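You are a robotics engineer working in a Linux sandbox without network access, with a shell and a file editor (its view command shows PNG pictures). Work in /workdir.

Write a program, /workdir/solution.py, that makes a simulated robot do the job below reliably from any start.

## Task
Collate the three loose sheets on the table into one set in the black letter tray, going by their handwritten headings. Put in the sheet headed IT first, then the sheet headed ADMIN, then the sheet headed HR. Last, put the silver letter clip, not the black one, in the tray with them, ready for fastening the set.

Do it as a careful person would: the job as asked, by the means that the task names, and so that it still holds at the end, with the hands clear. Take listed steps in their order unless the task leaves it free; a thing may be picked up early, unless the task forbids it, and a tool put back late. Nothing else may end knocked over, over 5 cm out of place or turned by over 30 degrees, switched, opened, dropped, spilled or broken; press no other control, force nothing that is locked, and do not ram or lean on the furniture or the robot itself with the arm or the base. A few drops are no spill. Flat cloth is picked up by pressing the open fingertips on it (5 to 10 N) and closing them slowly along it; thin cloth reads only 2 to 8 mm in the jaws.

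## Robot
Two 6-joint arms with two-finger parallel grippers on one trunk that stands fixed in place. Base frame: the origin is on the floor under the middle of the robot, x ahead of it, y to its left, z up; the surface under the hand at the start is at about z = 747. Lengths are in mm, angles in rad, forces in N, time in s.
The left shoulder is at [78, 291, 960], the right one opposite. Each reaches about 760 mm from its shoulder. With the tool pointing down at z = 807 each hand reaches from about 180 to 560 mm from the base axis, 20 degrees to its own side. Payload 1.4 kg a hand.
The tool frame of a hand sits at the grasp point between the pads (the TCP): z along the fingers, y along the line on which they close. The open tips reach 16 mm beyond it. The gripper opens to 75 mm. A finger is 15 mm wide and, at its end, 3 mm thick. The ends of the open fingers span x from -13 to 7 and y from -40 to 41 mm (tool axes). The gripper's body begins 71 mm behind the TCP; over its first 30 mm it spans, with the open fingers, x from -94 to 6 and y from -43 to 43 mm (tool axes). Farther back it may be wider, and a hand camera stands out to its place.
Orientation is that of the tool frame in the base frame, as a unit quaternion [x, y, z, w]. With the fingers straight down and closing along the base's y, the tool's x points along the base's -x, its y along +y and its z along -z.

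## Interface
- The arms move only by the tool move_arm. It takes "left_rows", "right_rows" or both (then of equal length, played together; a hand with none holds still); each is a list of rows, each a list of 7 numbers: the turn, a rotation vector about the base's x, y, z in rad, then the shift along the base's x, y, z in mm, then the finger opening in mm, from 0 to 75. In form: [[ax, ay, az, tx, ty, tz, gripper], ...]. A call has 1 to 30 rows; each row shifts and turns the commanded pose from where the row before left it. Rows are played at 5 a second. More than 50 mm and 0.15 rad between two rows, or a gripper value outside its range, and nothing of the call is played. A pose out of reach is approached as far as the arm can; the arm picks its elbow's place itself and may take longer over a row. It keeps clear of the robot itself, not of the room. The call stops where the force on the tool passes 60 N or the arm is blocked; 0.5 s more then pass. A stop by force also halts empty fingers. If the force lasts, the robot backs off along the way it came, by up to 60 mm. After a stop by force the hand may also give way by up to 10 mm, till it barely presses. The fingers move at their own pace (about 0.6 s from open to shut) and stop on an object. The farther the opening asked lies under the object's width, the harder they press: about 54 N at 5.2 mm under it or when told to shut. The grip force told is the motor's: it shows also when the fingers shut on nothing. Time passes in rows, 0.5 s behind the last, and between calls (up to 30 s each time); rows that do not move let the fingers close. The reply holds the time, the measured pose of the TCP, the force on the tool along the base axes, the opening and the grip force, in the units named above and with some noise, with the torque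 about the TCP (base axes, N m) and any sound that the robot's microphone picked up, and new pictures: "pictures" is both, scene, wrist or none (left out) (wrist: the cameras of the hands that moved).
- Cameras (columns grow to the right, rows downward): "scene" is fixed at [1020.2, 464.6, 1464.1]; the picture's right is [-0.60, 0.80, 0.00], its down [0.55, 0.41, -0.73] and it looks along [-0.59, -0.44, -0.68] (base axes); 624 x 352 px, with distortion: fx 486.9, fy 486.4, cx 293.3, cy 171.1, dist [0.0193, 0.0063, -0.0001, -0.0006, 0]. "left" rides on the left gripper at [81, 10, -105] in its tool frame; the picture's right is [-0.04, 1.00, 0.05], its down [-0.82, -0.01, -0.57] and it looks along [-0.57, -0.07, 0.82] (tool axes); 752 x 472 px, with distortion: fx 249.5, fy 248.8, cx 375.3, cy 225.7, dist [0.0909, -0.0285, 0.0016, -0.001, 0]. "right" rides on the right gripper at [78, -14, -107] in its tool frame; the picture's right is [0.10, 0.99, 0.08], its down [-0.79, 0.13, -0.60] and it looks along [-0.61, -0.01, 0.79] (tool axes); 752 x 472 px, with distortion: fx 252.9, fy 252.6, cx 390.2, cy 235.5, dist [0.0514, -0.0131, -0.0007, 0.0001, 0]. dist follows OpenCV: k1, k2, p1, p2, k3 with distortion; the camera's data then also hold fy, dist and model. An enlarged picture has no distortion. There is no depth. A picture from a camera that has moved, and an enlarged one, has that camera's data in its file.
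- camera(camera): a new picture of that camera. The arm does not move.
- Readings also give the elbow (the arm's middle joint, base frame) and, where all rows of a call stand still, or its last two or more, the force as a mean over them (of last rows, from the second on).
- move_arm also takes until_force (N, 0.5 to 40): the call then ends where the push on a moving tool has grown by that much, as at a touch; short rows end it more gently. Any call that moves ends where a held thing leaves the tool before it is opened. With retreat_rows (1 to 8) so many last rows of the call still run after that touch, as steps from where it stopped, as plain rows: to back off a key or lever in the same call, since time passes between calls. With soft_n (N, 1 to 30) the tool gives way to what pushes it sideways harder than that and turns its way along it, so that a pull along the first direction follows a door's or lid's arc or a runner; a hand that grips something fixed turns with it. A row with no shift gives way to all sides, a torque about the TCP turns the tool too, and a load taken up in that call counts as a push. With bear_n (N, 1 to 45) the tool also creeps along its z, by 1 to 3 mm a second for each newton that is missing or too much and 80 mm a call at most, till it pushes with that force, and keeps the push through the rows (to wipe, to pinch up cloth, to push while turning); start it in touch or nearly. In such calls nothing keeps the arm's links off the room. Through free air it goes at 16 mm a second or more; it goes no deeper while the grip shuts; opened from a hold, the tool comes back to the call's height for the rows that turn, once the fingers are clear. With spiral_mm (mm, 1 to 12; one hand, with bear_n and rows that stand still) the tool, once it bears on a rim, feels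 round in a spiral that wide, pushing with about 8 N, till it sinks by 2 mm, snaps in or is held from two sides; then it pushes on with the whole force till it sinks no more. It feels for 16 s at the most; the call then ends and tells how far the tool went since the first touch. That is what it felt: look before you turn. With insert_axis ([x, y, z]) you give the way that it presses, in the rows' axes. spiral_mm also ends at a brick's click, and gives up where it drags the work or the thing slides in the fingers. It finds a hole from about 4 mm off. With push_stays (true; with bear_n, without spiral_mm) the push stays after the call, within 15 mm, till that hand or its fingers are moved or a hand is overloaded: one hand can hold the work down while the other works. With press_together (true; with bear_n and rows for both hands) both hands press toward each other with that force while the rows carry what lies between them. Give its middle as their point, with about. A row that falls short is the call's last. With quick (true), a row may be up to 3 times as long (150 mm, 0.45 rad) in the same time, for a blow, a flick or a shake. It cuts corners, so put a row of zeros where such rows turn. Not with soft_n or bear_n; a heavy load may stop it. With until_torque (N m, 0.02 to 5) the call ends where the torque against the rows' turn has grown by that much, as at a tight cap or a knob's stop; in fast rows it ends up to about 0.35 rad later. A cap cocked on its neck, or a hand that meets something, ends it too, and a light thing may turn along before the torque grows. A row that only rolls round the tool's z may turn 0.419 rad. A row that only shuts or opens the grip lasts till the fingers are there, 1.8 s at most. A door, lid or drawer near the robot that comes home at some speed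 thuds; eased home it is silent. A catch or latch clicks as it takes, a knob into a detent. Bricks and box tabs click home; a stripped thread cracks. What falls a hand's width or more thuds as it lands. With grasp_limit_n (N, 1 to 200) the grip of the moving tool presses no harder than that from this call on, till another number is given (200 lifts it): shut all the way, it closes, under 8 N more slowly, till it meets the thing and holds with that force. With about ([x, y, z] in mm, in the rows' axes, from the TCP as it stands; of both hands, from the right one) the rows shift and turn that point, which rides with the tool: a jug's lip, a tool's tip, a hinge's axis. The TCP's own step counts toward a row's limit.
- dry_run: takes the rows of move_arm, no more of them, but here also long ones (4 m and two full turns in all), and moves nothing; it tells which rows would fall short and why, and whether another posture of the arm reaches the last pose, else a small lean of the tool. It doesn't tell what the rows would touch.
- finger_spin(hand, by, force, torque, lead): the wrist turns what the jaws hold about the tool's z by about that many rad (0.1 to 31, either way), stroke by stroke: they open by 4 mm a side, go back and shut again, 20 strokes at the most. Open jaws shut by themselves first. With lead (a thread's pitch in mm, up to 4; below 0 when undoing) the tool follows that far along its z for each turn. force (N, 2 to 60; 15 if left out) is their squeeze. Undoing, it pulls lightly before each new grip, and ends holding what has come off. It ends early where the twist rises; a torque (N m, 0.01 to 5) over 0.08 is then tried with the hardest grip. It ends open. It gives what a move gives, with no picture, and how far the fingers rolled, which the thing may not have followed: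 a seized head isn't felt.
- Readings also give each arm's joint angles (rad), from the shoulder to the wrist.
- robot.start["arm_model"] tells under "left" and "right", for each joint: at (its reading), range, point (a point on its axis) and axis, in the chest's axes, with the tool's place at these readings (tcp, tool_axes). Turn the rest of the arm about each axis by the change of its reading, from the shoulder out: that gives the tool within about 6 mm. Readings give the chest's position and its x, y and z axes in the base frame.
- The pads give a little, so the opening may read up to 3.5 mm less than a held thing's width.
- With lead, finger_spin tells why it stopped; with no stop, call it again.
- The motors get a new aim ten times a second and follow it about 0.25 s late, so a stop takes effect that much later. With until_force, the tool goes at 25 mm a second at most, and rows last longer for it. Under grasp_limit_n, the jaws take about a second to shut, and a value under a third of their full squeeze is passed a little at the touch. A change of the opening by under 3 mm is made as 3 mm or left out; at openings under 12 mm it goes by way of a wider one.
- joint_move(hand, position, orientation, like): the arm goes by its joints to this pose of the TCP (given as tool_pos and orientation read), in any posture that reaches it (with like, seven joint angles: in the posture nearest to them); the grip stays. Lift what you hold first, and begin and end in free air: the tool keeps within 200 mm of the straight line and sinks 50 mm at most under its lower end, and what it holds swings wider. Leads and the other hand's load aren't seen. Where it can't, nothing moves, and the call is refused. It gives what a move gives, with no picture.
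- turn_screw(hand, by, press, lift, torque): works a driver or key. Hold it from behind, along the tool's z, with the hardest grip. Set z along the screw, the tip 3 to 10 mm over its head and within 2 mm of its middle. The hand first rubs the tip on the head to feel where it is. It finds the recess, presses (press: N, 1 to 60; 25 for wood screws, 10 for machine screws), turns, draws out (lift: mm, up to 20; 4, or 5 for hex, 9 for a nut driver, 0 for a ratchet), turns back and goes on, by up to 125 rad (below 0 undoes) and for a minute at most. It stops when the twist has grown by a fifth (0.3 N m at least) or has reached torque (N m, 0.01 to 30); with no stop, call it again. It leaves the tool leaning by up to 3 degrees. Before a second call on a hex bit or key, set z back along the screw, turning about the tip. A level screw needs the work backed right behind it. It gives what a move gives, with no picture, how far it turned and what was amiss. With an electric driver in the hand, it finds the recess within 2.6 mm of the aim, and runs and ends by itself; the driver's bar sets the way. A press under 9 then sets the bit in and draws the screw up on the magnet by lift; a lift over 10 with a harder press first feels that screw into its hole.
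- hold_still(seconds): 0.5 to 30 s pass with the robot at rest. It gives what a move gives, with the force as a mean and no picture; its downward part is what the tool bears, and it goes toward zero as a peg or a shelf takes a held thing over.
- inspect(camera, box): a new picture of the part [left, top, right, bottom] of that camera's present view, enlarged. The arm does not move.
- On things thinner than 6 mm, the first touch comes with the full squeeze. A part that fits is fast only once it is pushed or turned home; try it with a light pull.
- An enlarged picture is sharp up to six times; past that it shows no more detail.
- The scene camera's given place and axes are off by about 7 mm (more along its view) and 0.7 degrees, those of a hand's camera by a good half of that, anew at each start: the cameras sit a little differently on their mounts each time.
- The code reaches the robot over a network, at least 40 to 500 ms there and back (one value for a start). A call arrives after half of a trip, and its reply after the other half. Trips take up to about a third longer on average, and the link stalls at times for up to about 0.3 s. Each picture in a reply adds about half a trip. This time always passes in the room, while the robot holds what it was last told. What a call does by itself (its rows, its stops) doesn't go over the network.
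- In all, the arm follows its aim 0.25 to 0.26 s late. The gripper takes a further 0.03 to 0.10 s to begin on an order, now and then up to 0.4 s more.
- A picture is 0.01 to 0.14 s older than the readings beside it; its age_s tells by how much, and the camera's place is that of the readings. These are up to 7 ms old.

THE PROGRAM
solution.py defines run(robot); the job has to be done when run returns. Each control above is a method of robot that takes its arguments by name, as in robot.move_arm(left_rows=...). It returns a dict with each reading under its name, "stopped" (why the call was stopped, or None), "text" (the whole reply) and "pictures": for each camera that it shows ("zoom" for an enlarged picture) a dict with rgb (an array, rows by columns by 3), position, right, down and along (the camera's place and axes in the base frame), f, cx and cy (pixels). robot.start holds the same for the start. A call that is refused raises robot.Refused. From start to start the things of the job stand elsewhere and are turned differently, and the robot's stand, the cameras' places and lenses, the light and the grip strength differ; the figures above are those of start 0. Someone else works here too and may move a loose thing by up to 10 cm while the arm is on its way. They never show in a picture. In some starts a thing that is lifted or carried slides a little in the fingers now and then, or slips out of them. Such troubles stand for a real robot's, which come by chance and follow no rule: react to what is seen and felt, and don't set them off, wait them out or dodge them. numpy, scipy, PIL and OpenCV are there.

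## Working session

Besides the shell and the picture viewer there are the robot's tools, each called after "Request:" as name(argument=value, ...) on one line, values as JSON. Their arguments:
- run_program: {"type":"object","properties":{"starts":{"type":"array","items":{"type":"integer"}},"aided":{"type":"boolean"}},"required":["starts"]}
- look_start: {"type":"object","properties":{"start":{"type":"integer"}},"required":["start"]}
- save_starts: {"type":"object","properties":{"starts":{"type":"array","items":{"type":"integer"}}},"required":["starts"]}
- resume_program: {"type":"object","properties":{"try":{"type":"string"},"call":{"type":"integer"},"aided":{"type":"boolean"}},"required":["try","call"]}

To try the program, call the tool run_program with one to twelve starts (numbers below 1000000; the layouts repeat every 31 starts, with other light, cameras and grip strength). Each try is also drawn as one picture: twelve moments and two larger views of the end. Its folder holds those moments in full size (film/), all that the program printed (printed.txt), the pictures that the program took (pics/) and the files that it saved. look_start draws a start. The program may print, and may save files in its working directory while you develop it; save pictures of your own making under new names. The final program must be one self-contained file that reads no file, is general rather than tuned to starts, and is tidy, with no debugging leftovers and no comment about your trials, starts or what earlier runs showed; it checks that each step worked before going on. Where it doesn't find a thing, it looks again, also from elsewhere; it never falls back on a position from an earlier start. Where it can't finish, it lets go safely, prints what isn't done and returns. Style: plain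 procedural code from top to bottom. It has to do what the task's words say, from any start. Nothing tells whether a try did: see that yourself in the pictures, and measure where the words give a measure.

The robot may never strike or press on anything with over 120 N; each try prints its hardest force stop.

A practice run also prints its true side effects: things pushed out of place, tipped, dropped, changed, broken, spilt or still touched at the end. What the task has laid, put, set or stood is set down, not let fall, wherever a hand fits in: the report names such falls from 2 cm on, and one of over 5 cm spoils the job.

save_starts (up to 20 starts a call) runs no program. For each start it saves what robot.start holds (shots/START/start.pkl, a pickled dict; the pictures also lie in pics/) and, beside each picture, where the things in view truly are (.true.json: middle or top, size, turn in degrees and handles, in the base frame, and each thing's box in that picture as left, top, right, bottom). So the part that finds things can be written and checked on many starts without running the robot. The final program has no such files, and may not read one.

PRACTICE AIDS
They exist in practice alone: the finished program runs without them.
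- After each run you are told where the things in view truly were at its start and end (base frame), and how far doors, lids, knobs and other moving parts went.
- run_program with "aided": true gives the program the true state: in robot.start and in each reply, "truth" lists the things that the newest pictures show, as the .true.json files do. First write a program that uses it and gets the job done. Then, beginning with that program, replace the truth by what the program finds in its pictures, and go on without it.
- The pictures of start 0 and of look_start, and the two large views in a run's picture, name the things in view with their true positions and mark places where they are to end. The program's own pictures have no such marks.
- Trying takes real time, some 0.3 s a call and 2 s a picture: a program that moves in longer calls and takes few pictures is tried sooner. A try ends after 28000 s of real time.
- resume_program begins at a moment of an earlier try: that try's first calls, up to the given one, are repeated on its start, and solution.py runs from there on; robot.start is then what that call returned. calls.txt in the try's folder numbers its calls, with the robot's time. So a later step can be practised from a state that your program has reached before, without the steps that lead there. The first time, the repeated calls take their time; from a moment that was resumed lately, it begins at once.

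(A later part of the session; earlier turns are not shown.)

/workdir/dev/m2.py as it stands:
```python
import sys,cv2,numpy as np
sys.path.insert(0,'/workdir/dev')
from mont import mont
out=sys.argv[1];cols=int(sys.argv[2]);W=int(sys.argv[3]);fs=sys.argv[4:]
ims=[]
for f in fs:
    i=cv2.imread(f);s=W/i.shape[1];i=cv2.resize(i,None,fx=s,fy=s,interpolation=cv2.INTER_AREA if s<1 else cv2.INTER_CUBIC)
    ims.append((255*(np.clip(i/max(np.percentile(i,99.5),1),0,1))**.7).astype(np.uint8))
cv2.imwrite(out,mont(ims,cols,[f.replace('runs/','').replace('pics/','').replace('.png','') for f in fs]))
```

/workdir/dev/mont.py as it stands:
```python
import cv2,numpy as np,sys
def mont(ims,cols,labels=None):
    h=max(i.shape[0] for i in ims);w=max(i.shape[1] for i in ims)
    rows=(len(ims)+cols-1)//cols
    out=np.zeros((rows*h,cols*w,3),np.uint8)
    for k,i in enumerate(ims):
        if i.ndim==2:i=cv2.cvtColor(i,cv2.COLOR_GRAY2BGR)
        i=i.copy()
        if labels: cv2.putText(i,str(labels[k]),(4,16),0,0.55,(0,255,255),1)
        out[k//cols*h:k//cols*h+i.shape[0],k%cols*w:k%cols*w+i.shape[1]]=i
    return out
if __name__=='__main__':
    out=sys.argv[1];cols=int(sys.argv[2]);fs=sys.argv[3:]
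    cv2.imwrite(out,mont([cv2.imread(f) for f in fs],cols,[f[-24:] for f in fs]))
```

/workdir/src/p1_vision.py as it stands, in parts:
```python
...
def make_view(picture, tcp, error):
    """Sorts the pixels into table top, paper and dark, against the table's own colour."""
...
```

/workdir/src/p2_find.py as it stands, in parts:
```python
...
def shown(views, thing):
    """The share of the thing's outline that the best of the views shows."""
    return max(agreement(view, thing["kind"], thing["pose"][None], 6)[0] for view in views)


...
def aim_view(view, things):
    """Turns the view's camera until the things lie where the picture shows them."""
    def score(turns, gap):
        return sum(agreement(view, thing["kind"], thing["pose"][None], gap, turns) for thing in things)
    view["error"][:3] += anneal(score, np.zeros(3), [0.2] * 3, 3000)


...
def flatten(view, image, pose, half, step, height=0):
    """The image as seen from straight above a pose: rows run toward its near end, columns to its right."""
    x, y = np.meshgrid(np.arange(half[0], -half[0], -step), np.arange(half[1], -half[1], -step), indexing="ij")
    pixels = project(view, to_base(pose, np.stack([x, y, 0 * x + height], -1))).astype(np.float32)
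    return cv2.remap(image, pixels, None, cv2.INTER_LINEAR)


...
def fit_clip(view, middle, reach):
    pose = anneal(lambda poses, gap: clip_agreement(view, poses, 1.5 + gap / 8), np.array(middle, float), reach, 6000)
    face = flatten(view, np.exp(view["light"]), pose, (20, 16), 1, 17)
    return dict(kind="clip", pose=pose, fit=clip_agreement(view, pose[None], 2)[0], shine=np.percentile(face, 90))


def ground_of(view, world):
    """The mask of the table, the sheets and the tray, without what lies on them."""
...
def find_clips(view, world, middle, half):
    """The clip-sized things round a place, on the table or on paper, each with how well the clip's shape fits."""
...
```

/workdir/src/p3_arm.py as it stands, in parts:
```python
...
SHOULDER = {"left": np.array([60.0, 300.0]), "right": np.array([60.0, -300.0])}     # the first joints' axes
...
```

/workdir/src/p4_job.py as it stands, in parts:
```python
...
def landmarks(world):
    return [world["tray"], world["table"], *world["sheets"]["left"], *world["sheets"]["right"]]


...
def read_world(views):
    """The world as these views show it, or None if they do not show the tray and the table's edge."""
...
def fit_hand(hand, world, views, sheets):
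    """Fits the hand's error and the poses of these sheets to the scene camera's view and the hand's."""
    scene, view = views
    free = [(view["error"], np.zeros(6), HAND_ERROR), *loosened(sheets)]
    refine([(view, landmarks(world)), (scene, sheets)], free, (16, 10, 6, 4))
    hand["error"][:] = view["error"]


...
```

Request:
run_program(starts=[1016,1017,1018,1019,1020,1021,1022,1023,1024,1025,1026,1027])

```text
start 1016: the program ran to its end; ended at 488 s after 280 calls; force stops 0; side effects: none; picture: runs/043_start1016/film.png
truly, at the start (base frame, mm): document middle [242.0, 255.0, 755.0], its own corners [[61.0, 275.0, 756.0], [163.0, 91.0, 756.0], [422.0, 236.0, 754.0], [320.0, 419.0, 760.0]], 100% lying open; tray top [454.0, 86.0, 758.0], turned -45.0 degrees; document middle [659.0, -83.0, 755.0], its own corners [[503.0, -177.0, 756.0], [695.0, -261.0, 754.0], [815.0, 10.0, 755.0], [623.0, 95.0, 758.0]], 100% lying open; document middle [716.0, -48.0, 754.0], its own corners [[549.0, -122.0, 754.0], [729.0, -229.0, 756.0], [882.0, 25.0, 757.0], [702.0, 133.0, 758.0]], 100% lying open; letter clip middle [541.0, 354.0, 762.0], turned 130.0 degrees; letter tray middle [454.0, 86.0, 785.0], turned -45.0 degrees; silver clip jaw middle [546.0, 358.0, 767.0], turned to -0.0 degrees (shut 0.0, open 30.0)
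truly, at the end (base frame, mm): document middle [456.0, 96.0, 758.0], its own corners [[277.0, 67.0, 759.0], [424.0, -83.0, 758.0], [636.0, 125.0, 758.0], [488.0, 275.0, 762.0]], 100% lying open; tray top [454.0, 86.0, 758.0], turned -45.0 degrees; document middle [457.0, 95.0, 759.0], its own corners [[278.0, 66.0, 760.0], [425.0, -84.0, 758.0], [637.0, 124.0, 758.0], [490.0, 273.0, 763.0]], 100% lying open; document middle [461.0, 91.0, 759.0], its own corners [[282.0, 58.0, 760.0], [432.0, -89.0, 761.0], [640.0, 123.0, 761.0], [490.0, 270.0, 765.0]], 100% lying open; letter clip middle [420.0, 65.0, 767.0], turned 111.0 degrees; letter tray middle [454.0, 86.0, 785.0], turned -45.0 degrees; silver clip jaw middle [426.0, 67.0, 772.0], turned to -0.0 degrees (shut 0.0, open 30.0)
truly, parts that move: silver clip jaw turns from 0 (shut) to 30 (open) degrees: -0 at the start, -0 to -0 on the way, -0 at the end; punch lever turns from 0 (shut) to 30 (open) degrees: -0 at the start, -0 to -0 on the way, -0 at the end; clear key slides from 0 (shut) to 2 (open) mm: -0 at the start, -0 to -0 on the way, -0 at the end; one key slides from 0 (shut) to 2 (open) mm: -0 at the start, -0 to -0 on the way, -0 at the end; zero key slides from 0 (shut) to 2 (open) mm: -0 at the start, -0 to -0 on the way, -0 at the end
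In the tray: the sheet headed IT.
In the tray: the sheet headed ADMIN.
In the tray: the sheet headed HR.
Setback: the clip is no longer where it was seen
In the tray: the silver clip.

start 1017: the program ran to its end; ended at 524 s after 309 calls; force stops 0; side effects: none; picture: runs/043_start1017/film.png
truly, at the start (base frame, mm): document middle [323.0, 259.0, 744.0], its own corners [[146.0, 300.0, 745.0], [225.0, 106.0, 746.0], [500.0, 219.0, 748.0], [420.0, 413.0, 749.0]], 100% lying open; tray top [516.0, 66.0, 747.0], turned -51.0 degrees; document middle [704.0, -128.0, 744.0], its own corners [[542.0, -210.0, 745.0], [727.0, -309.0, 743.0], [866.0, -47.0, 744.0], [681.0, 52.0, 749.0]], 100% lying open; document middle [761.0, -97.0, 744.0], its own corners [[587.0, -151.0, 743.0], [754.0, -278.0, 745.0], [934.0, -43.0, 747.0], [768.0, 85.0, 747.0]], 100% lying open; letter clip middle [506.0, 444.0, 751.0], turned 59.0 degrees; letter tray middle [516.0, 66.0, 778.0], turned -51.0 degrees; silver clip jaw middle [512.0, 440.0, 756.0], turned to -0.0 degrees (shut 0.0, open 30.0)
truly, at the end (base frame, mm): document middle [513.0, 67.0, 748.0], its own corners [[331.0, 60.0, 749.0], [459.0, -106.0, 748.0], [695.0, 75.0, 748.0], [567.0, 241.0, 750.0]], 100% lying open; tray top [522.0, 61.0, 747.0], turned -51.0 degrees; document middle [524.0, 61.0, 748.0], its own corners [[343.0, 50.0, 749.0], [474.0, -114.0, 748.0], [706.0, 72.0, 748.0], [575.0, 236.0, 750.0]], 100% lying open; document middle [522.0, 65.0, 749.0], its own corners [[341.0, 48.0, 750.0], [478.0, -111.0, 751.0], [703.0, 81.0, 751.0], [567.0, 241.0, 753.0]], 100% lying open; letter clip middle [482.0, 69.0, 756.0], turned 11.0 degrees; silver clip jaw middle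 [484.0, 62.0, 761.0], turned to -0.0 degrees (shut 0.0, open 30.0)
truly, parts that move: silver clip jaw turns from 0 (shut) to 30 (open) degrees: -0 at the start, -0 to 0.8 on the way, -0 at the end; four key slides from 0 (shut) to 2 (open) mm: -0 at the start, -0 to -0 on the way, -0 at the end
In the tray: the sheet headed IT.
In the tray: the sheet headed ADMIN.
In the tray: the sheet headed HR.
In the tray: the silver clip.

start 1018: the program ran to its end; ended at 491 s after 259 calls; force stops 0; side effects: none; picture: runs/043_start1018/film.png
truly, at the start (base frame, mm): document middle [264.0, 290.0, 753.0], its own corners [[83.0, 298.0, 755.0], [197.0, 121.0, 755.0], [446.0, 282.0, 753.0], [332.0, 458.0, 759.0]], 100% lying open; tray top [487.0, 135.0, 757.0], turned -41.0 degrees; document middle [704.0, -28.0, 754.0], its own corners [[555.0, -132.0, 754.0], [753.0, -203.0, 753.0], [852.0, 77.0, 754.0], [655.0, 147.0, 757.0]], 100% lying open; document middle [757.0, 18.0, 753.0], its own corners [[596.0, -66.0, 753.0], [782.0, -162.0, 755.0], [918.0, 102.0, 756.0], [732.0, 198.0, 757.0]], 100% lying open; letter clip middle [544.0, 486.0, 761.0], turned 125.0 degrees; letter tray middle [487.0, 135.0, 785.0], turned -41.0 degrees; silver clip jaw middle [550.0, 490.0, 766.0], turned to -0.0 degrees (shut 0.0, open 30.0)
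truly, at the end (base frame, mm): document middle [491.0, 136.0, 757.0], its own corners [[317.0, 84.0, 758.0], [482.0, -46.0, 757.0], [666.0, 188.0, 757.0], [501.0, 317.0, 761.0]], 100% lying open; tray top [487.0, 135.0, 757.0], turned -41.0 degrees; document middle [494.0, 138.0, 757.0], its own corners [[317.0, 98.0, 759.0], [472.0, -43.0, 757.0], [672.0, 177.0, 757.0], [517.0, 318.0, 759.0]], 100% lying open; document middle [493.0, 137.0, 758.0], its own corners [[315.0, 99.0, 759.0], [469.0, -44.0, 759.0], [671.0, 175.0, 760.0], [516.0, 317.0, 762.0]], 100% lying open; letter clip middle [444.0, 112.0, 765.0], turned 80.0 degrees; letter tray middle [487.0, 135.0, 785.0], turned -41.0 degrees; silver clip jaw middle [451.0, 111.0, 770.0], turned to -0.0 degrees (shut 0.0, open 30.0)
truly, parts that move: silver clip jaw turns from 0 (shut) to 30 (open) degrees: -0 at the start, -0 to -0 on the way, -0 at the end; punch lever turns from 0 (shut) to 30 (open) degrees: -0 at the start, -0 to -0 on the way, -0 at the end; clear key slides from 0 (shut) to 2 (open) mm: -0 at the start, -0 to -0 on the way, -0 at the end; one key slides from 0 (shut) to 2 (open) mm: -0 at the start, -0 to -0 on the way, -0 at the end; zero key slides from 0 (shut) to 2 (open) mm: -0 at the start, -0 to -0 on the way, -0 at the end
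In the tray: the sheet headed IT.
In the tray: the sheet headed ADMIN.
In the tray: the sheet headed HR.
In the tray: the silver clip.

start 1019: the program ran to its end; ended at 456 s after 287 calls; force stops 0; side effects: none; picture: runs/043_start1019/film.png
truly, at the start (base frame, mm): document middle [253.0, 282.0, 758.0], its own corners [[72.0, 280.0, 759.0], [195.0, 110.0, 760.0], [435.0, 284.0, 757.0], [312.0, 454.0, 763.0]], 100% lying open; tray top [484.0, 138.0, 761.0], turned -38.0 degrees; document middle [708.0, -13.0, 758.0], its own corners [[566.0, -126.0, 759.0], [768.0, -184.0, 757.0], [850.0, 101.0, 758.0], [648.0, 159.0, 761.0]], 100% lying open; document middle [760.0, 36.0, 757.0], its own corners [[603.0, -56.0, 757.0], [795.0, -142.0, 759.0], [916.0, 128.0, 760.0], [725.0, 215.0, 761.0]], 100% lying open; letter clip middle [481.0, 433.0, 765.0], turned -6.0 degrees; letter tray middle [484.0, 138.0, 790.0], turned -38.0 degrees; silver clip jaw middle [481.0, 426.0, 770.0], turned to -0.0 degrees (shut 0.0, open 30.0)
truly, at the end (base frame, mm): document middle [495.0, 131.0, 762.0], its own corners [[323.0, 73.0, 763.0], [493.0, -51.0, 764.0], [667.0, 190.0, 761.0], [498.0, 313.0, 765.0]], 100% lying open; tray top [485.0, 138.0, 761.0], turned -38.0 degrees; document middle [485.0, 146.0, 766.0], its own corners [[321.0, 93.0, 796.0], [476.0, -34.0, 767.0], [658.0, 200.0, 762.0], [491.0, 325.0, 771.0]], 100% lying open; document middle [498.0, 144.0, 768.0], its own corners [[326.0, 99.0, 791.0], [485.0, -37.0, 782.0], [673.0, 191.0, 764.0], [511.0, 324.0, 776.0]], 100% lying open; letter clip middle [450.0, 128.0, 772.0], turned -48.0 degrees; silver clip jaw middle [445.0, 124.0, 778.0], turned to -0.0 degrees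 (shut 0.0, open 30.0); letter tray middle [485.0, 138.0, 790.0], turned -38.0 degrees
truly, parts that move: silver clip jaw turns from 0 (shut) to 30 (open) degrees: -0 at the start, -0 to -0 on the way, -0 at the end; punch pins slides from 0 (shut) to 8 (open) mm: -0 at the start, -0 to -0 on the way, -0 at the end; punch lever turns from 0 (shut) to 30 (open) degrees: -0 at the start, -0 to -0 on the way, -0 at the end; clear key slides from 0 (shut) to 2 (open) mm: -0 at the start, -0 to -0 on the way, -0 at the end
In the tray: the sheet headed IT.
In the tray: the sheet headed ADMIN.
In the tray: the sheet headed HR.
In the tray: the silver clip.

start 1020: the program ran to its end; ended at 498 s after 287 calls; force stops 0; side effects: none; picture: runs/043_start1020/film.png
truly, at the start (base frame, mm): document middle [267.0, 287.0, 746.0], its own corners [[85.0, 300.0, 747.0], [194.0, 121.0, 748.0], [448.0, 274.0, 746.0], [340.0, 453.0, 752.0]], 100% lying open; tray top [485.0, 125.0, 750.0], turned -43.0 degrees; document middle [697.0, -35.0, 746.0], its own corners [[540.0, -127.0, 747.0], [731.0, -213.0, 746.0], [853.0, 58.0, 746.0], [662.0, 143.0, 750.0]], 100% lying open; document middle [751.0, -1.0, 746.0], its own corners [[587.0, -79.0, 746.0], [770.0, -181.0, 748.0], [914.0, 78.0, 749.0], [731.0, 180.0, 749.0]], 100% lying open; letter clip middle [549.0, 477.0, 753.0], turned 76.0 degrees; letter tray middle [485.0, 125.0, 778.0], turned -43.0 degrees; silver clip jaw middle [556.0, 476.0, 758.0], turned to -0.0 degrees (shut 0.0, open 30.0)
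truly, at the end (base frame, mm): document middle [490.0, 143.0, 750.0], its own corners [[314.0, 97.0, 751.0], [474.0, -38.0, 750.0], [667.0, 188.0, 750.0], [507.0, 323.0, 756.0]], 100% lying open; tray top [489.0, 122.0, 750.0], turned -42.0 degrees; document middle [486.0, 109.0, 750.0], its own corners [[308.0, 73.0, 751.0], [460.0, -71.0, 750.0], [664.0, 145.0, 750.0], [511.0, 289.0, 751.0]], 100% lying open; document middle [492.0, 118.0, 751.0], its own corners [[314.0, 80.0, 752.0], [468.0, -62.0, 752.0], [669.0, 156.0, 753.0], [515.0, 298.0, 755.0]], 100% lying open; letter clip middle [451.0, 114.0, 758.0], turned 27.0 degrees; silver clip jaw middle [455.0, 108.0, 763.0], turned to -0.0 degrees (shut 0.0, open 30.0); letter tray middle [489.0, 122.0, 778.0], turned -42.0 degrees
truly, parts that move: silver clip jaw turns from 0 (shut) to 30 (open) degrees: -0 at the start, -0 to -0 on the way, -0 at the end; four key slides from 0 (shut) to 2 (open) mm: -0 at the start, -0 to -0 on the way, -0 at the end
In the tray: the sheet headed IT.
In the tray: the sheet headed ADMIN.
In the tray: the sheet headed HR.
In the tray: the silver clip.

start 1021: the program ran to its end; ended at 520 s after 316 calls; force stops 0; side effects: none; picture: runs/043_start1021/film.png
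truly, at the start (base frame, mm): document middle [297.0, 225.0, 746.0], its own corners [[119.0, 263.0, 748.0], [202.0, 70.0, 748.0], [475.0, 188.0, 750.0], [392.0, 380.0, 752.0]], 100% lying open; tray top [491.0, 36.0, 750.0], turned -51.0 degrees; document middle [679.0, -148.0, 747.0], its own corners [[510.0, -214.0, 747.0], [685.0, -330.0, 746.0], [848.0, -81.0, 746.0], [673.0, 33.0, 753.0]], 100% lying open; document middle [738.0, -124.0, 746.0], its own corners [[565.0, -180.0, 746.0], [734.0, -305.0, 748.0], [911.0, -67.0, 749.0], [742.0, 58.0, 749.0]], 100% lying open; letter clip middle [431.0, 407.0, 754.0], turned 174.0 degrees; letter tray middle [491.0, 36.0, 780.0], turned -51.0 degrees; silver clip jaw middle [431.0, 414.0, 759.0], turned to -0.0 degrees (shut 0.0, open 30.0)
truly, at the end (base frame, mm): document middle [507.0, 44.0, 751.0], its own corners [[325.0, 45.0, 751.0], [446.0, -127.0, 750.0], [689.0, 44.0, 751.0], [565.0, 211.0, 775.0]], 100% lying open; tray top [487.0, 24.0, 750.0], turned -52.0 degrees; document middle [493.0, 31.0, 751.0], its own corners [[311.0, 20.0, 751.0], [442.0, -144.0, 750.0], [674.0, 42.0, 751.0], [543.0, 204.0, 765.0]], 100% lying open; document middle [488.0, 27.0, 752.0], its own corners [[307.0, 16.0, 752.0], [438.0, -148.0, 753.0], [669.0, 38.0, 755.0], [538.0, 201.0, 765.0]], 100% lying open; letter clip middle [448.0, 26.0, 759.0], turned 124.0 degrees
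truly, parts that move: silver clip jaw turns from 0 (shut) to 30 (open) degrees: -0 at the start, -0 to -0 on the way, -0 at the end; punch lever turns from 0 (shut) to 30 (open) degrees: -0 at the start, -0 to -0 on the way, -0 at the end; clear key slides from 0 (shut) to 2 (open) mm: -0 at the start, -0 to -0 on the way, -0 at the end; one key slides from 0 (shut) to 2 (open) mm: -0 at the start, -0 to -0 on the way, -0 at the end; zero key slides from 0 (shut) to 2 (open) mm: -0 at the start, -0 to -0 on the way, -0 at the end
In the tray: the sheet headed IT.
In the tray: the sheet headed ADMIN.
In the tray: the sheet headed HR.
In the tray: the silver clip.

start 1022: the program ran to its end; ended at 662 s after 327 calls; force stops 0; side effects: none; picture: runs/043_start1022/film.png
truly, at the start (base frame, mm): document middle [270.0, 264.0, 749.0], its own corners [[88.0, 269.0, 750.0], [204.0, 94.0, 751.0], [451.0, 258.0, 754.0], [335.0, 433.0, 754.0]], 100% lying open; tray top [493.0, 112.0, 753.0], turned -40.0 degrees; document middle [712.0, -45.0, 749.0], its own corners [[568.0, -155.0, 750.0], [768.0, -218.0, 748.0], [857.0, 65.0, 749.0], [657.0, 128.0, 754.0]], 100% lying open; document middle [765.0, 1.0, 749.0], its own corners [[606.0, -86.0, 748.0], [794.0, -178.0, 750.0], [925.0, 88.0, 752.0], [736.0, 180.0, 752.0]], 100% lying open; letter clip middle [364.0, 477.0, 756.0], turned 43.0 degrees; letter tray middle [493.0, 112.0, 783.0], turned -40.0 degrees; silver clip jaw middle [369.0, 472.0, 761.0], turned to -0.0 degrees (shut 0.0, open 30.0)
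truly, at the end (base frame, mm): document middle [495.0, 114.0, 753.0], its own corners [[320.0, 63.0, 754.0], [485.0, -68.0, 753.0], [669.0, 165.0, 753.0], [505.0, 294.0, 764.0]], 100% lying open; tray top [498.0, 112.0, 753.0], turned -39.0 degrees; document middle [493.0, 113.0, 754.0], its own corners [[316.0, 68.0, 755.0], [476.0, -69.0, 753.0], [669.0, 157.0, 753.0], [510.0, 293.0, 763.0]], 100% lying open; document middle [499.0, 116.0, 754.0], its own corners [[323.0, 71.0, 755.0], [482.0, -65.0, 755.0], [675.0, 160.0, 756.0], [516.0, 296.0, 765.0]], 100% lying open; letter clip middle [451.0, 96.0, 761.0], turned -6.0 degrees; silver clip jaw middle [450.0, 89.0, 766.0], turned to -0.0 degrees (shut 0.0, open 30.0); letter tray middle [498.0, 112.0, 783.0], turned -39.0 degrees
truly, parts that move: silver clip jaw turns from 0 (shut) to 30 (open) degrees: -0 at the start, -0 to -0 on the way, -0 at the end; punch lever turns from 0 (shut) to 30 (open) degrees: -0 at the start, -0 to -0 on the way, -0 at the end
In the tray: the sheet headed IT.
In the tray: the sheet headed ADMIN.
In the tray: the sheet headed HR.
Setback: the clip is no longer where it was seen
In the tray: the silver clip.

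start 1023: the program ran to its end; ended at 417 s after 248 calls; force stops 0; side effects: none; picture: runs/043_start1023/film.png
truly, at the start (base frame, mm): document middle [304.0, 268.0, 748.0], its own corners [[125.0, 301.0, 749.0], [213.0, 110.0, 750.0], [483.0, 235.0, 747.0], [394.0, 425.0, 753.0]], 100% lying open; tray top [503.0, 83.0, 751.0], turned -49.0 degrees; document middle [695.0, -108.0, 748.0], its own corners [[533.0, -191.0, 749.0], [718.0, -288.0, 747.0], [857.0, -26.0, 748.0], [671.0, 72.0, 747.0]], 100% lying open; document middle [754.0, -70.0, 748.0], its own corners [[582.0, -131.0, 747.0], [754.0, -252.0, 749.0], [925.0, -9.0, 750.0], [754.0, 112.0, 751.0]], 100% lying open; letter clip middle [537.0, 353.0, 755.0], turned 109.0 degrees; letter tray middle [503.0, 83.0, 777.0], turned -49.0 degrees; silver clip jaw middle [544.0, 355.0, 760.0], turned to -0.0 degrees (shut 0.0, open 30.0)
truly, at the end (base frame, mm): document middle [509.0, 82.0, 751.0], its own corners [[328.0, 62.0, 753.0], [468.0, -95.0, 753.0], [690.0, 102.0, 751.0], [550.0, 259.0, 754.0]], 100% lying open; tray top [503.0, 83.0, 751.0], turned -49.0 degrees; document middle [500.0, 75.0, 752.0], its own corners [[319.0, 62.0, 754.0], [454.0, -98.0, 770.0], [681.0, 89.0, 752.0], [548.0, 251.0, 753.0]], 100% lying open; document middle [506.0, 85.0, 753.0], its own corners [[324.0, 72.0, 754.0], [459.0, -89.0, 767.0], [687.0, 99.0, 754.0], [554.0, 260.0, 757.0]], 100% lying open; letter clip middle [464.0, 66.0, 760.0], turned 75.0 degrees; silver clip jaw middle [471.0, 65.0, 765.0], turned to -0.0 degrees (shut 0.0, open 30.0); letter tray middle [503.0, 83.0, 777.0], turned -49.0 degrees
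truly, parts that move: silver clip jaw turns from 0 (shut) to 30 (open) degrees: -0 at the start, -0 to -0 on the way, -0 at the end; punch lever turns from 0 (shut) to 30 (open) degrees: -0 at the start, -0 to -0 on the way, -0 at the end; clear key slides from 0 (shut) to 2 (open) mm: -0 at the start, -0 to -0 on the way, -0 at the end; one key slides from 0 (shut) to 2 (open) mm: -0 at the start, -0 to -0 on the way, -0 at the end; zero key slides from 0 (shut) to 2 (open) mm: -0 at the start, -0 to -0 on the way, -0 at the end
In the tray: the sheet headed IT.
In the tray: the sheet headed ADMIN.
In the tray: the sheet headed HR.
In the tray: the silver clip.

start 1024: the program ran to its end; ended at 501 s after 290 calls; force stops 0; side effects: none; picture: runs/043_start1024/film.png
truly, at the start (base frame, mm): document middle [289.0, 252.0, 749.0], its own corners [[111.0, 290.0, 750.0], [193.0, 97.0, 751.0], [467.0, 214.0, 749.0], [384.0, 406.0, 755.0]], 100% lying open; tray top [482.0, 61.0, 752.0], turned -51.0 degrees; document middle [667.0, -137.0, 749.0], its own corners [[504.0, -216.0, 750.0], [688.0, -317.0, 749.0], [831.0, -57.0, 749.0], [647.0, 44.0, 753.0]], 100% lying open; document middle [728.0, -100.0, 749.0], its own corners [[555.0, -155.0, 749.0], [723.0, -282.0, 750.0], [901.0, -44.0, 752.0], [734.0, 82.0, 752.0]], 100% lying open; letter clip middle [460.0, 391.0, 756.0], turned -91.0 degrees; silver clip jaw middle [453.0, 391.0, 761.0], turned to -0.0 degrees (shut 0.0, open 30.0); letter tray middle [482.0, 61.0, 780.0], turned -51.0 degrees
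truly, at the end (base frame, mm): document middle [487.0, 69.0, 753.0], its own corners [[305.0, 53.0, 754.0], [441.0, -107.0, 753.0], [668.0, 85.0, 753.0], [532.0, 245.0, 757.0]], 100% lying open; tray top [482.0, 61.0, 752.0], turned -51.0 degrees; document middle [481.0, 54.0, 753.0], its own corners [[300.0, 41.0, 754.0], [433.0, -121.0, 753.0], [663.0, 66.0, 753.0], [530.0, 229.0, 755.0]], 100% lying open; document middle [481.0, 57.0, 754.0], its own corners [[300.0, 47.0, 755.0], [431.0, -117.0, 755.0], [663.0, 68.0, 756.0], [532.0, 232.0, 758.0]], 100% lying open; letter clip middle [445.0, 32.0, 761.0], turned -137.0 degrees; letter tray middle [482.0, 61.0, 780.0], turned -51.0 degrees; silver clip jaw middle [441.0, 37.0, 766.0], turned to -0.0 degrees (shut 0.0, open 30.0)
truly, parts that move: silver clip jaw turns from 0 (shut) to 30 (open) degrees: -0 at the start, -0 to -0 on the way, -0 at the end; punch lever turns from 0 (shut) to 30 (open) degrees: -0 at the start, -0 to -0 on the way, -0 at the end; clear key slides from 0 (shut) to 2 (open) mm: -0 at the start, -0 to -0 on the way, -0 at the end; one key slides from 0 (shut) to 2 (open) mm: -0 at the start, -0 to -0 on the way, -0 at the end; zero key slides from 0 (shut) to 2 (open) mm: -0 at the start, -0 to -0 on the way, -0 at the end
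In the tray: the sheet headed IT.
In the tray: the sheet headed ADMIN.
In the tray: the sheet headed HR.
In the tray: the silver clip.

start 1025: the program ran to its end; ended at 475 s after 307 calls; force stops 0; side effects: none; picture: runs/043_start1025/film.png
truly, at the start (base frame, mm): document middle [303.0, 246.0, 756.0], its own corners [[125.0, 282.0, 757.0], [209.0, 90.0, 758.0], [481.0, 209.0, 761.0], [396.0, 401.0, 762.0]], 100% lying open; tray top [496.0, 59.0, 760.0], turned -50.0 degrees; document middle [688.0, -131.0, 757.0], its own corners [[527.0, -216.0, 757.0], [715.0, -311.0, 756.0], [849.0, -46.0, 756.0], [662.0, 49.0, 761.0]], 100% lying open; document middle [746.0, -97.0, 756.0], its own corners [[574.0, -156.0, 756.0], [744.0, -279.0, 757.0], [918.0, -38.0, 759.0], [748.0, 85.0, 759.0]], 100% lying open; letter clip middle [428.0, 446.0, 763.0], turned -2.0 degrees; letter tray middle [496.0, 59.0, 791.0], turned -50.0 degrees; silver clip jaw middle [428.0, 439.0, 768.0], turned to -0.0 degrees (shut 0.0, open 30.0)
truly, at the end (base frame, mm): document middle [516.0, 55.0, 760.0], its own corners [[335.0, 32.0, 761.0], [476.0, -123.0, 763.0], [696.0, 77.0, 760.0], [555.0, 232.0, 764.0]], 100% lying open; tray top [503.0, 49.0, 760.0], turned -48.0 degrees; document middle [504.0, 56.0, 761.0], its own corners [[323.0, 34.0, 762.0], [464.0, -122.0, 764.0], [684.0, 77.0, 760.0], [543.0, 233.0, 764.0]], 100% lying open; document middle [507.0, 55.0, 762.0], its own corners [[327.0, 31.0, 763.0], [469.0, -123.0, 766.0], [687.0, 79.0, 763.0], [544.0, 233.0, 766.0]], 100% lying open; letter clip middle [510.0, 489.0, 763.0], turned 2.0 degrees; silver clip jaw middle [510.0, 482.0, 768.0], turned to -0.0 degrees (shut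 0.0, open 30.0); letter tray middle [503.0, 49.0, 791.0], turned -48.0 degrees
truly, parts that move: silver clip jaw turns from 0 (shut) to 30 (open) degrees: -0 at the start, -0 to -0 on the way, -0 at the end; punch lever turns from 0 (shut) to 30 (open) degrees: -0 at the start, -0 to -0 on the way, -0 at the end; clear key slides from 0 (shut) to 2 (open) mm: -0 at the start, -0 to -0 on the way, -0 at the end; one key slides from 0 (shut) to 2 (open) mm: -0 at the start, -0 to -0 on the way, -0 at the end; zero key slides from 0 (shut) to 2 (open) mm: -0 at the start, -0 to -0 on the way, -0 at the end
In the tray: the sheet headed IT.
In the tray: the sheet headed ADMIN.
In the tray: the sheet headed HR.
Setback: the silver clip is not to be seen
Setback: the silver clip is not to be seen
Setback: the silver clip is not to be seen
Setback: the silver clip is not to be seen
Not done, not in the tray: the silver clip.

start 1026: the program ran to its end; ended at 501 s after 281 calls; force stops 0; side effects: none; picture: runs/043_start1026/film.png
truly, at the start (base frame, mm): document middle [302.0, 236.0, 758.0], its own corners [[122.0, 261.0, 759.0], [219.0, 74.0, 759.0], [483.0, 211.0, 757.0], [386.0, 397.0, 763.0]], 100% lying open; tray top [509.0, 59.0, 761.0], turned -47.0 degrees; document middle [707.0, -120.0, 758.0], its own corners [[549.0, -210.0, 759.0], [739.0, -299.0, 757.0], [865.0, -31.0, 758.0], [676.0, 59.0, 761.0]], 100% lying open; document middle [766.0, -83.0, 757.0], its own corners [[598.0, -151.0, 757.0], [774.0, -265.0, 759.0], [935.0, -15.0, 760.0], [759.0, 98.0, 761.0]], 100% lying open; letter clip middle [514.0, 383.0, 765.0], turned 63.0 degrees; letter tray middle [509.0, 59.0, 788.0], turned -47.0 degrees;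 silver clip jaw middle [520.0, 380.0, 770.0], turned to -0.0 degrees (shut 0.0, open 30.0)
truly, at the end (base frame, mm): document middle [514.0, 62.0, 761.0], its own corners [[334.0, 34.0, 762.0], [480.0, -117.0, 761.0], [694.0, 89.0, 761.0], [548.0, 240.0, 764.0]], 100% lying open; tray top [509.0, 59.0, 761.0], turned -47.0 degrees; document middle [517.0, 67.0, 762.0], its own corners [[336.0, 42.0, 763.0], [480.0, -111.0, 761.0], [697.0, 92.0, 761.0], [553.0, 245.0, 763.0]], 100% lying open; document middle [513.0, 58.0, 762.0], its own corners [[333.0, 32.0, 763.0], [477.0, -120.0, 764.0], [693.0, 84.0, 764.0], [549.0, 236.0, 765.0]], 100% lying open; letter clip middle [467.0, 57.0, 770.0], turned 24.0 degrees; silver clip jaw middle [470.0, 50.0, 775.0], turned to -0.0 degrees (shut 0.0, open 30.0); letter tray middle [509.0, 59.0, 788.0], turned -47.0 degrees
truly, parts that move: silver clip jaw turns from 0 (shut) to 30 (open) degrees: -0 at the start, -0 to 0.6 on the way, -0 at the end; punch lever turns from 0 (shut) to 30 (open) degrees: -0 at the start, -0 to -0 on the way, -0 at the end; clear key slides from 0 (shut) to 2 (open) mm: -0 at the start, -0 to -0 on the way, -0 at the end; one key slides from 0 (shut) to 2 (open) mm: -0 at the start, -0 to -0 on the way, -0 at the end
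In the tray: the sheet headed IT.
In the tray: the sheet headed ADMIN.
In the tray: the sheet headed HR.
Setback: the clip is no longer where it was seen
In the tray: the silver clip.

start 1027: the program ran to its end; ended at 552 s after 293 calls; force stops 0; side effects: none; picture: runs/043_start1027/film.png
truly, at the start (base frame, mm): document middle [268.0, 273.0, 761.0], its own corners [[87.0, 287.0, 762.0], [194.0, 107.0, 762.0], [450.0, 259.0, 760.0], [342.0, 439.0, 766.0]], 100% lying open; tray top [485.0, 110.0, 764.0], turned -43.0 degrees; document middle [694.0, -61.0, 761.0], its own corners [[543.0, -162.0, 762.0], [739.0, -237.0, 760.0], [845.0, 40.0, 761.0], [649.0, 115.0, 764.0]], 100% lying open; document middle [751.0, -17.0, 760.0], its own corners [[586.0, -95.0, 760.0], [769.0, -198.0, 762.0], [915.0, 61.0, 763.0], [732.0, 164.0, 764.0]], 100% lying open; letter clip middle [571.0, 375.0, 768.0], turned -116.0 degrees; letter tray middle [485.0, 110.0, 791.0], turned -43.0 degrees; silver clip jaw middle [565.0, 378.0, 773.0], turned to -0.0 degrees (shut 0.0, open 30.0)
truly, at the end (base frame, mm): document middle [496.0, 113.0, 765.0], its own corners [[319.0, 69.0, 764.0], [479.0, -68.0, 765.0], [672.0, 157.0, 765.0], [513.0, 292.0, 775.0]], 100% lying open; tray top [488.0, 112.0, 764.0], turned -43.0 degrees; document middle [483.0, 104.0, 765.0], its own corners [[305.0, 68.0, 766.0], [458.0, -76.0, 764.0], [661.0, 140.0, 765.0], [509.0, 284.0, 774.0]], 100% lying open; document middle [489.0, 116.0, 766.0], its own corners [[311.0, 79.0, 766.0], [465.0, -64.0, 767.0], [667.0, 152.0, 769.0], [515.0, 295.0, 779.0]], 100% lying open; letter clip middle [458.0, 92.0, 773.0], turned -166.0 degrees; silver clip jaw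 middle [456.0, 99.0, 778.0], turned to -0.0 degrees (shut 0.0, open 30.0); letter tray middle [488.0, 112.0, 791.0], turned -43.0 degrees
truly, parts that move: silver clip jaw turns from 0 (shut) to 30 (open) degrees: -0 at the start, -0 to 12.7 on the way, -0 at the end; punch lever turns from 0 (shut) to 30 (open) degrees: -0 at the start, -0 to -0 on the way, -0 at the end; clear key slides from 0 (shut) to 2 (open) mm: -0 at the start, -0 to -0 on the way, -0 at the end; one key slides from 0 (shut) to 2 (open) mm: -0 at the start, -0 to -0 on the way, -0 at the end; zero key slides from 0 (shut) to 2 (open) mm: -0 at the start, -0 to -0 on the way, -0 at the end; ink pad lid turns from 0 (shut) to 180 (open) degrees: -0 at the start, -0 to -0 on the way, -0 at the end
In the tray: the sheet headed IT.
In the tray: the sheet headed ADMIN.
In the tray: the sheet headed HR.
Setback: the clip is no longer where it was seen
In the tray: the silver clip.
```

```bash
cd /workdir; ls runs/043_start1025/pics | grep png | tail -36 | tr '\n' ' '; F=$(ls runs/043_start1025/pics/*.png | tail -8); set -- $F; python dev/m2.py v/a.png 2 752 $1 $2 $4 $6 $7 $8
```

```text
254_right.png 264_scene.png 274_scene.png 275_right.png 278_scene.png 279_left.png 281_scene.png 282_left.png 284_scene.png 285_left.png 287_scene.png 288_left.png 293_scene.png 294_left.png 296_scene.png 297_left.png 299_scene.png 300_left.png 302_scene.png 303_left.png 308_scene.png 309_left.png 311_scene.png 312_left.png 314_scene.png 315_left.png 317_scene.png 318_left.png 323_scene.png 324_left.png 326_scene.png 327_left.png 329_scene.png 330_left.png 332_scene.png 333_left.png 
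```

View /workdir/v/a.png

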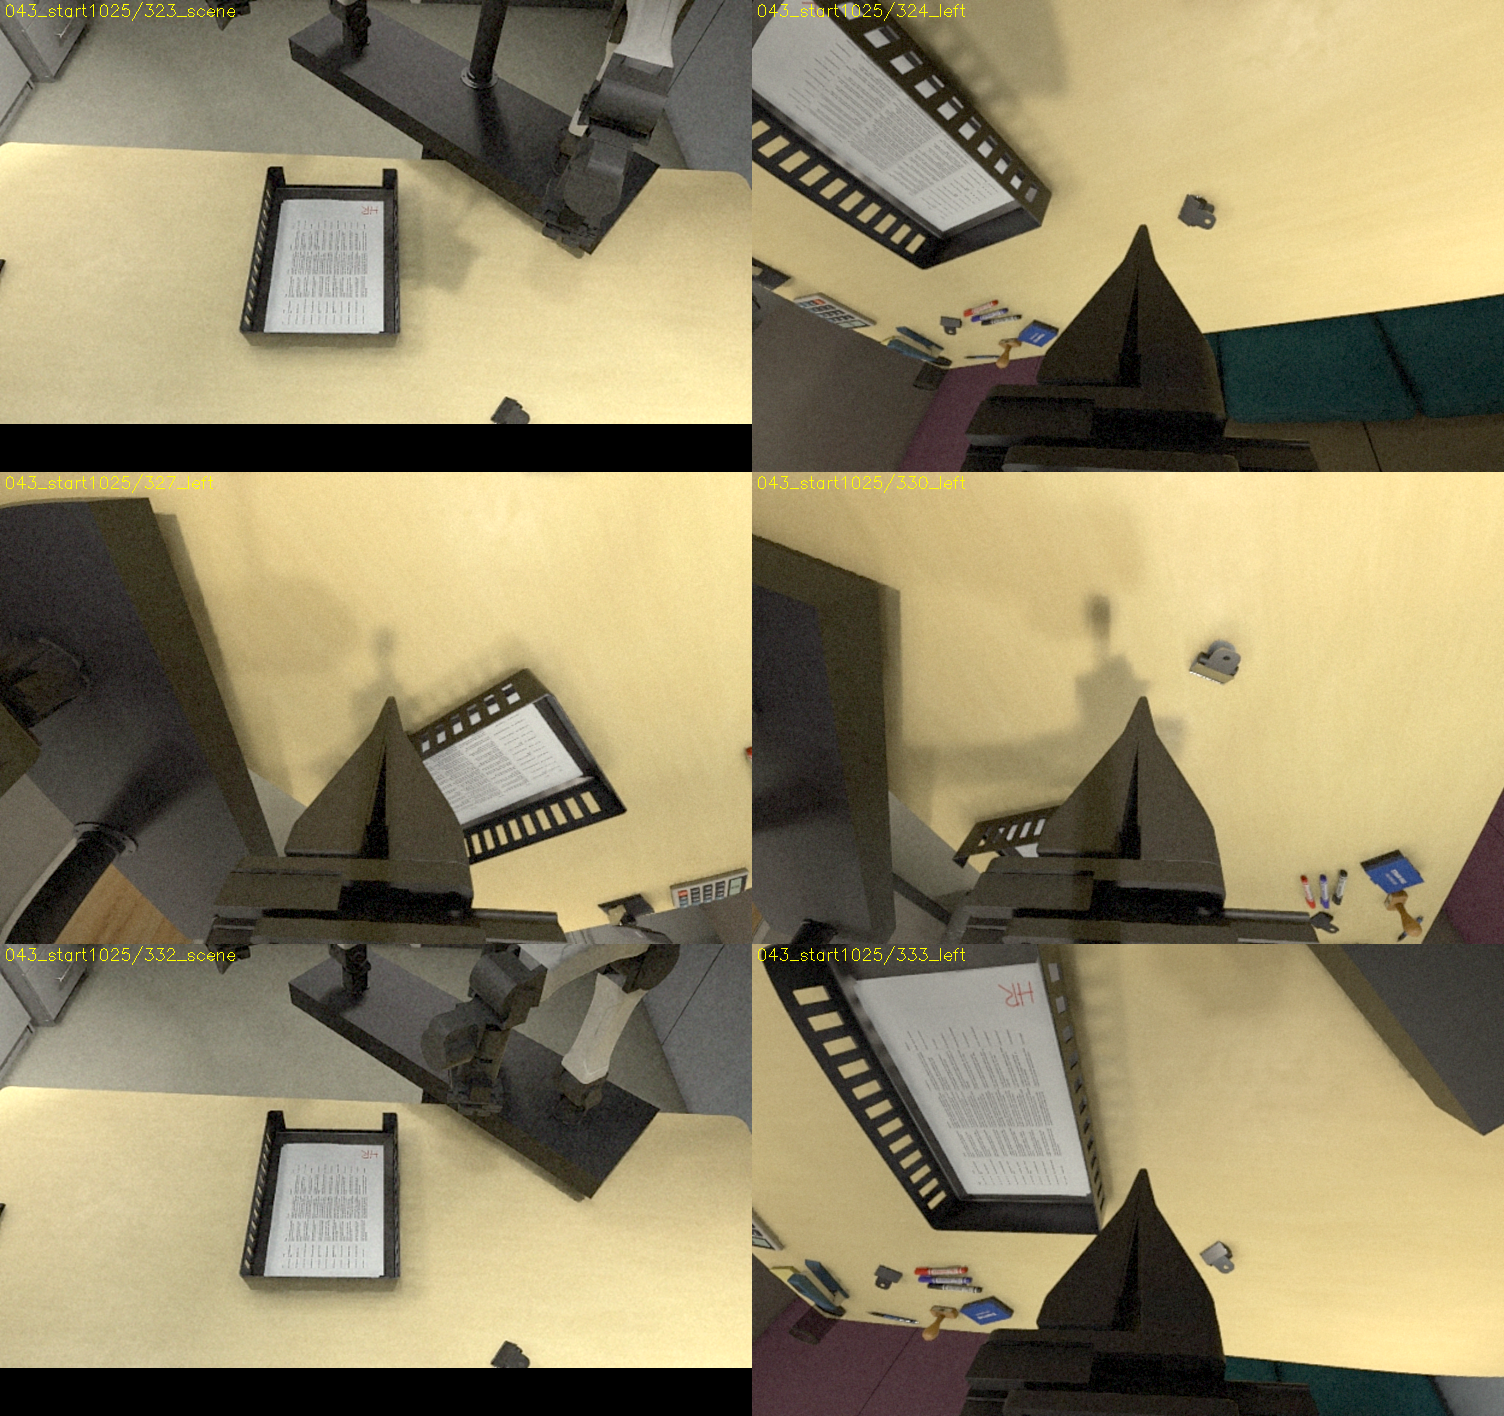

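```bash
cd /workdir && export OMP_NUM_THREADS=1 && cat > dev/t_replay.py <<'E'
import sys,json,cv2,numpy as np
sys.path.insert(0,'/workdir'); import solution as S
np.set_printoptions(precision=1,suppress=True,linewidth=200)
def load(run,name,err=np.zeros(6)):
    p={k:(np.array(v) if isinstance(v,list) else v) for k,v in json.load(open(f'runs/{run}/pics/{name}.json')).items()}
    p['rgb']=cv2.imread(f'runs/{run}/pics/{name}.png')[...,::-1].copy(); cam=name.split('_')[1]
    tcp=p['position']+(0 if cam=='scene' else 132*p['along'])
    return dict(S.make_view(p,tcp,err),camera=cam)
if __name__=='__main__':
    run=sys.argv[1]; ns=list(map(int,sys.argv[3:]))
    w=S.read_world([load(run,'%03d_scene'%ns[0]),load(run,'%03d_left'%(ns[0]+1)),load(run,sys.argv[2])])
    print([ (t['kind'],t['pose']) for t in S.landmarks(w)])
    hand=dict(error=np.zeros(6))
    for n in ns:
        sc,v=load(run,'%03d_scene'%n,w['scene_error']),load(run,'%03d_left'%(n+1),hand['error'])
        S.aim_view(v,S.landmarks(w)); S.fit_hand(hand,w,[sc,v],[])
        print(n,np.degrees(v['error'][:3]),v['error'][3:],[round(S.shown([v],t),2) for t in S.landmarks(w)])
        for src in (sc,v):
            for c in S.find_clips(src,w,S.SHOULDER['left']+[400,0],370):
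                k=S.fit_clip(v,c['pose'],[25,25,0,np.pi,0])
                print('   ',src['camera'],c['pose'][:2],'%.2f %.2f'%(c['fit'],c['shine']),'->',k['pose'][:2],round(np.degrees(k['pose'][3])),'%.2f %.2f'%(k['fit'],k['shine']),'g%.2f'%S.flatten(v,S.ground_of(v,w),k['pose'],(20,20),2,10).mean())
E
python dev/t_replay.py 043_start1025 275_right 278 281 284 287 293 296 299 302; cat dev/t_false.py; sed -n 120,220p src/p1_vision.py
```

```text
[('tray', array([505.5,  50.8, 747.3,   0.7,   1.2])), ('table', array([ 314.8, -157.7,  747.3,    0.7,    1. ]))]
278 [-2.2 -0.9  7.6] [ 3.9 -1.6  0.7] [np.float64(0.53), np.float64(0.0)]
    left [514.8 498.8] 0.55 0.37 -> [514.7 498.8] 91 0.55 0.37 g0.02
281 [-1.1  0.4  7.7] [-2. -1. -7.] [np.float64(0.6), np.float64(0.07)]
284 [-3.8 -1.7  1.5] [ 0.9 -4.   1.2] [np.float64(0.32), np.float64(0.0)]
    left [797.3 661.8] 0.06 0.00 -> [770.1 685.6] 48 0.08 0.00 g0.00
    left [519.1 467.6] 0.55 0.60 -> [519.2 467.6] 85 0.55 0.60 g0.22
287 [-0.7  0.3  8.1] [ 2.  -0.9 -4.1] [np.float64(0.73), np.float64(0.0)]
    left [513.  501.1] 0.53 0.64 -> [513.  501.1] 93 0.53 0.64 g0.07
293 [-2.5 -0.7  7.4] [ 5.1 -1.6  0.1] [np.float64(0.59), np.float64(0.0)]
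    left [514.8 498.9] 0.56 0.42 -> [514.8 498.9] 94 0.56 0.42 g0.04
296 [-1.1  0.4  7.7] [-1.4 -0.7 -7.4] [np.float64(0.63), np.float64(0.07)]
299 [-3.8 -2.2  1.6] [ 1.2 -3.5  1.2] [np.float64(0.29), np.float64(0.0)]
    left [798.8 659.8] 0.06 0.00 -> [777.7 677.3] 49 0.07 0.00 g0.00
    left [522.2 466.9] 0.54 0.60 -> [522.2 466.9] 83 0.54 0.60 g0.22
302 [-0.8  0.3  8.1] [ 2.4 -0.7 -4. ] [np.float64(0.72), np.float64(0.0)]
    left [512.7 501.4] 0.52 0.67 -> [512.8 501.5] 90 0.52 0.67 g0.07
import glob,re,sys,numpy as np
for f in sorted(glob.glob(f'/workdir/runs/{sys.argv[1]}/log.txt')):
    L=open(f).read().split('\n')
    T=[(i,np.array(eval(m[1]))) for i,l in enumerate(L) if l.startswith('## TRUE') and (m:=re.search(r'\((\[[^\]]*\]), [-\d.]+\)',l))]
    for i,l in enumerate(L):
        if l.startswith('## clips find_clip') and T:
            p=np.array(eval(re.search(r' clip\(([-\d,]+) ',l)[1]));near=[t for j,t in T if j<i][-1:]+[t for j,t in T if j>i][:1]
            if min(np.linalg.norm((p-t)[:2]) for t in near)>30: print(f.split('/')[-2],l[18:90],*near)

def sample(image, pixels, order=1):
    return map_coordinates(image, [pixels[..., 1], pixels[..., 0]], order=order)


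def edge_votes(view, kind, inner, outer):
    """How much each pair of pixels looks like the inside and the outside of a thing of this kind."""
    def at(name, pixels):
        return sample(view[name], pixels, 0)

    inside, outside = at("light", inner), at("light", outer)
    if kind == "tray":      # its glossy walls mirror the table, so they are only somewhat darker
        black = ramp(inside, -0.3, -0.55)
        return black * ramp(outside - inside, 0.2, 0.45) * at("bright", outer) - 0.5 * (1 - black) * at("table", inner)
    drop = ramp(inside - outside, 0.15, 0.35)       # as from the table to the floor
    if kind == "table":
        return at("table", inner) * at("bright", outer) * np.maximum(drop, 1 - at("table", outer))
    return at("paper", inner) * np.maximum(at("table", outer), drop * at("dim", outer)) - 0.5 * at("table", inner)


def agreement(view, kind, poses, gap, turns=None):
    """How much of the outline the picture shows at each pose, also with the camera turned further."""
    points, outward, _, seen = outline(kind, poses, camera_of(view)[0], 30)
    inner, outer = points - gap * outward, points + gap * outward
    if turns is not None:
        pivot, turns = view["tcp"] + view["error"][3:], Rotation.from_rotvec(turns).as_matrix()
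        inner, outer = (inner - pivot) @ turns + pivot, (outer - pivot) @ turns + pivot
    votes = edge_votes(view, kind, project(view, inner), project(view, outer))
    return (votes * seen).sum(-1) / np.maximum(seen.sum(-1), 1)


def anneal(score, middle, reach, count=4000):
    """The values within reach of the middle that score best, by a random search from coarse to fine."""
    reach = np.array(reach, float)
    tries = middle + reach * RANDOM.uniform(-1, 1, (count, len(reach)))
    tries[:40] = middle
    step = reach * 1.5 / count ** (1 / np.count_nonzero(reach))
    for gap in (24, 18, 13, 10, 7, 5, 5):
        best = tries[np.argsort(-score(tries, gap) - score(tries, gap / 2))[:40]]
        tries = np.vstack([best, np.repeat(best, 20, 0) + step * RANDOM.normal(size=(800, len(reach)))])
        step = step * 0.7
    return best[0]


def falling_image(view, thing):
    """An image whose values fall from the thing's inside to its outside."""
    if thing["kind"] == "sheet":
        return view["blue"] + 0.3 * view["light"]
    if thing["kind"] == "tray":
        return -np.exp(view["light"])
    face_shows = to_own(thing["pose"], camera_of(view)[0])[0] < -60
    return np.exp(view["light"]) if face_shows else -view["blue"]


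def match_edges(view, thing, width):
    """Finds the picture's edges within this many pixels of the thing's outline."""
    points, outward, along, seen = (v[0] for v in outline(thing["kind"], thing["pose"][None], camera_of(view)[0], 8))
    pixels = project(view, points)
    normal = (project(view, points + along) - pixels)[:, ::-1] * [1, -1]
    normal /= np.linalg.norm(normal, axis=1, keepdims=True) + 1e-9
    normal *= np.sign(((project(view, points + outward) - pixels) * normal).sum(1, keepdims=True))
    steps = np.arange(-width, width + 0.1, 0.25)
    line, across = pixels[:, None] + normal[:, None] * steps[:, None], normal[:, None]
    image = falling_image(view, thing)
    gate = edge_votes(view, thing["kind"], line - 3.5 * across, line + 3.5 * across) > 0.4
    strength = (sample(image, line - across) - sample(image, line + across)) * gate * (1 - 0.2 * (steps / width) ** 2)
    peak = strength.argmax(1)
    normal[outward[:, 2] < -0.5] *= 0.3       # the tray's foot blurs into its shadow, so it counts less
    found = np.flatnonzero(seen & (strength.max(1) > 0.03) & (abs(steps[peak]) < width))
    return found, line[found, peak[found]], normal[found]


def refine(sightings, free, widths=(12, 7, 4)):
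    """Fits outlines to the pictures' edges.

    sightings: (view, things) pairs; all things are kept at the first one's height.
    free: (array, expected values, spread) for each array to adjust in place; spread 0 holds a value.
    """
    spread = np.concatenate([s for _, _, s in free])
    middle = np.concatenate([m for _, m, _ in free])
    values = np.concatenate([a for a, _, _ in free])
    loose = spread > 0

    def misfit(x, pairs):
        values[loose] = middle[loose] + x * spread[loose]
        for (array, _, _), part in zip(free, np.split(values, np.cumsum([len(a) for a, _, _ in free]))):
            array[:] = part
        errors = [x]
        for view, thing, (found, pixels, normal) in pairs:
            thing["pose"][2] = pairs[0][1]["pose"][2]
            points = to_base(thing["pose"], models[thing["kind"]][found] * thing["pose"][4])
            off = ((project(view, points) - pixels) * normal).sum(1)
            errors.append(0.5 * np.sign(off) * np.sqrt(np.log1p(off * off)))
        return np.concatenate(errors)

    models = {kind: sample_edges(edges_of(kind), 8)[:, 0] for kind in ("table", "tray", "sheet")}
    x = (values - middle)[loose] / spread[loose]
    for width in widths:
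        pairs = [(view, thing, match_edges(view, thing, width)) for view, things in sightings for thing in things]
        x = least_squares(misfit, x, args=(pairs,), max_nfev=30).x
        misfit(x, pairs)
```

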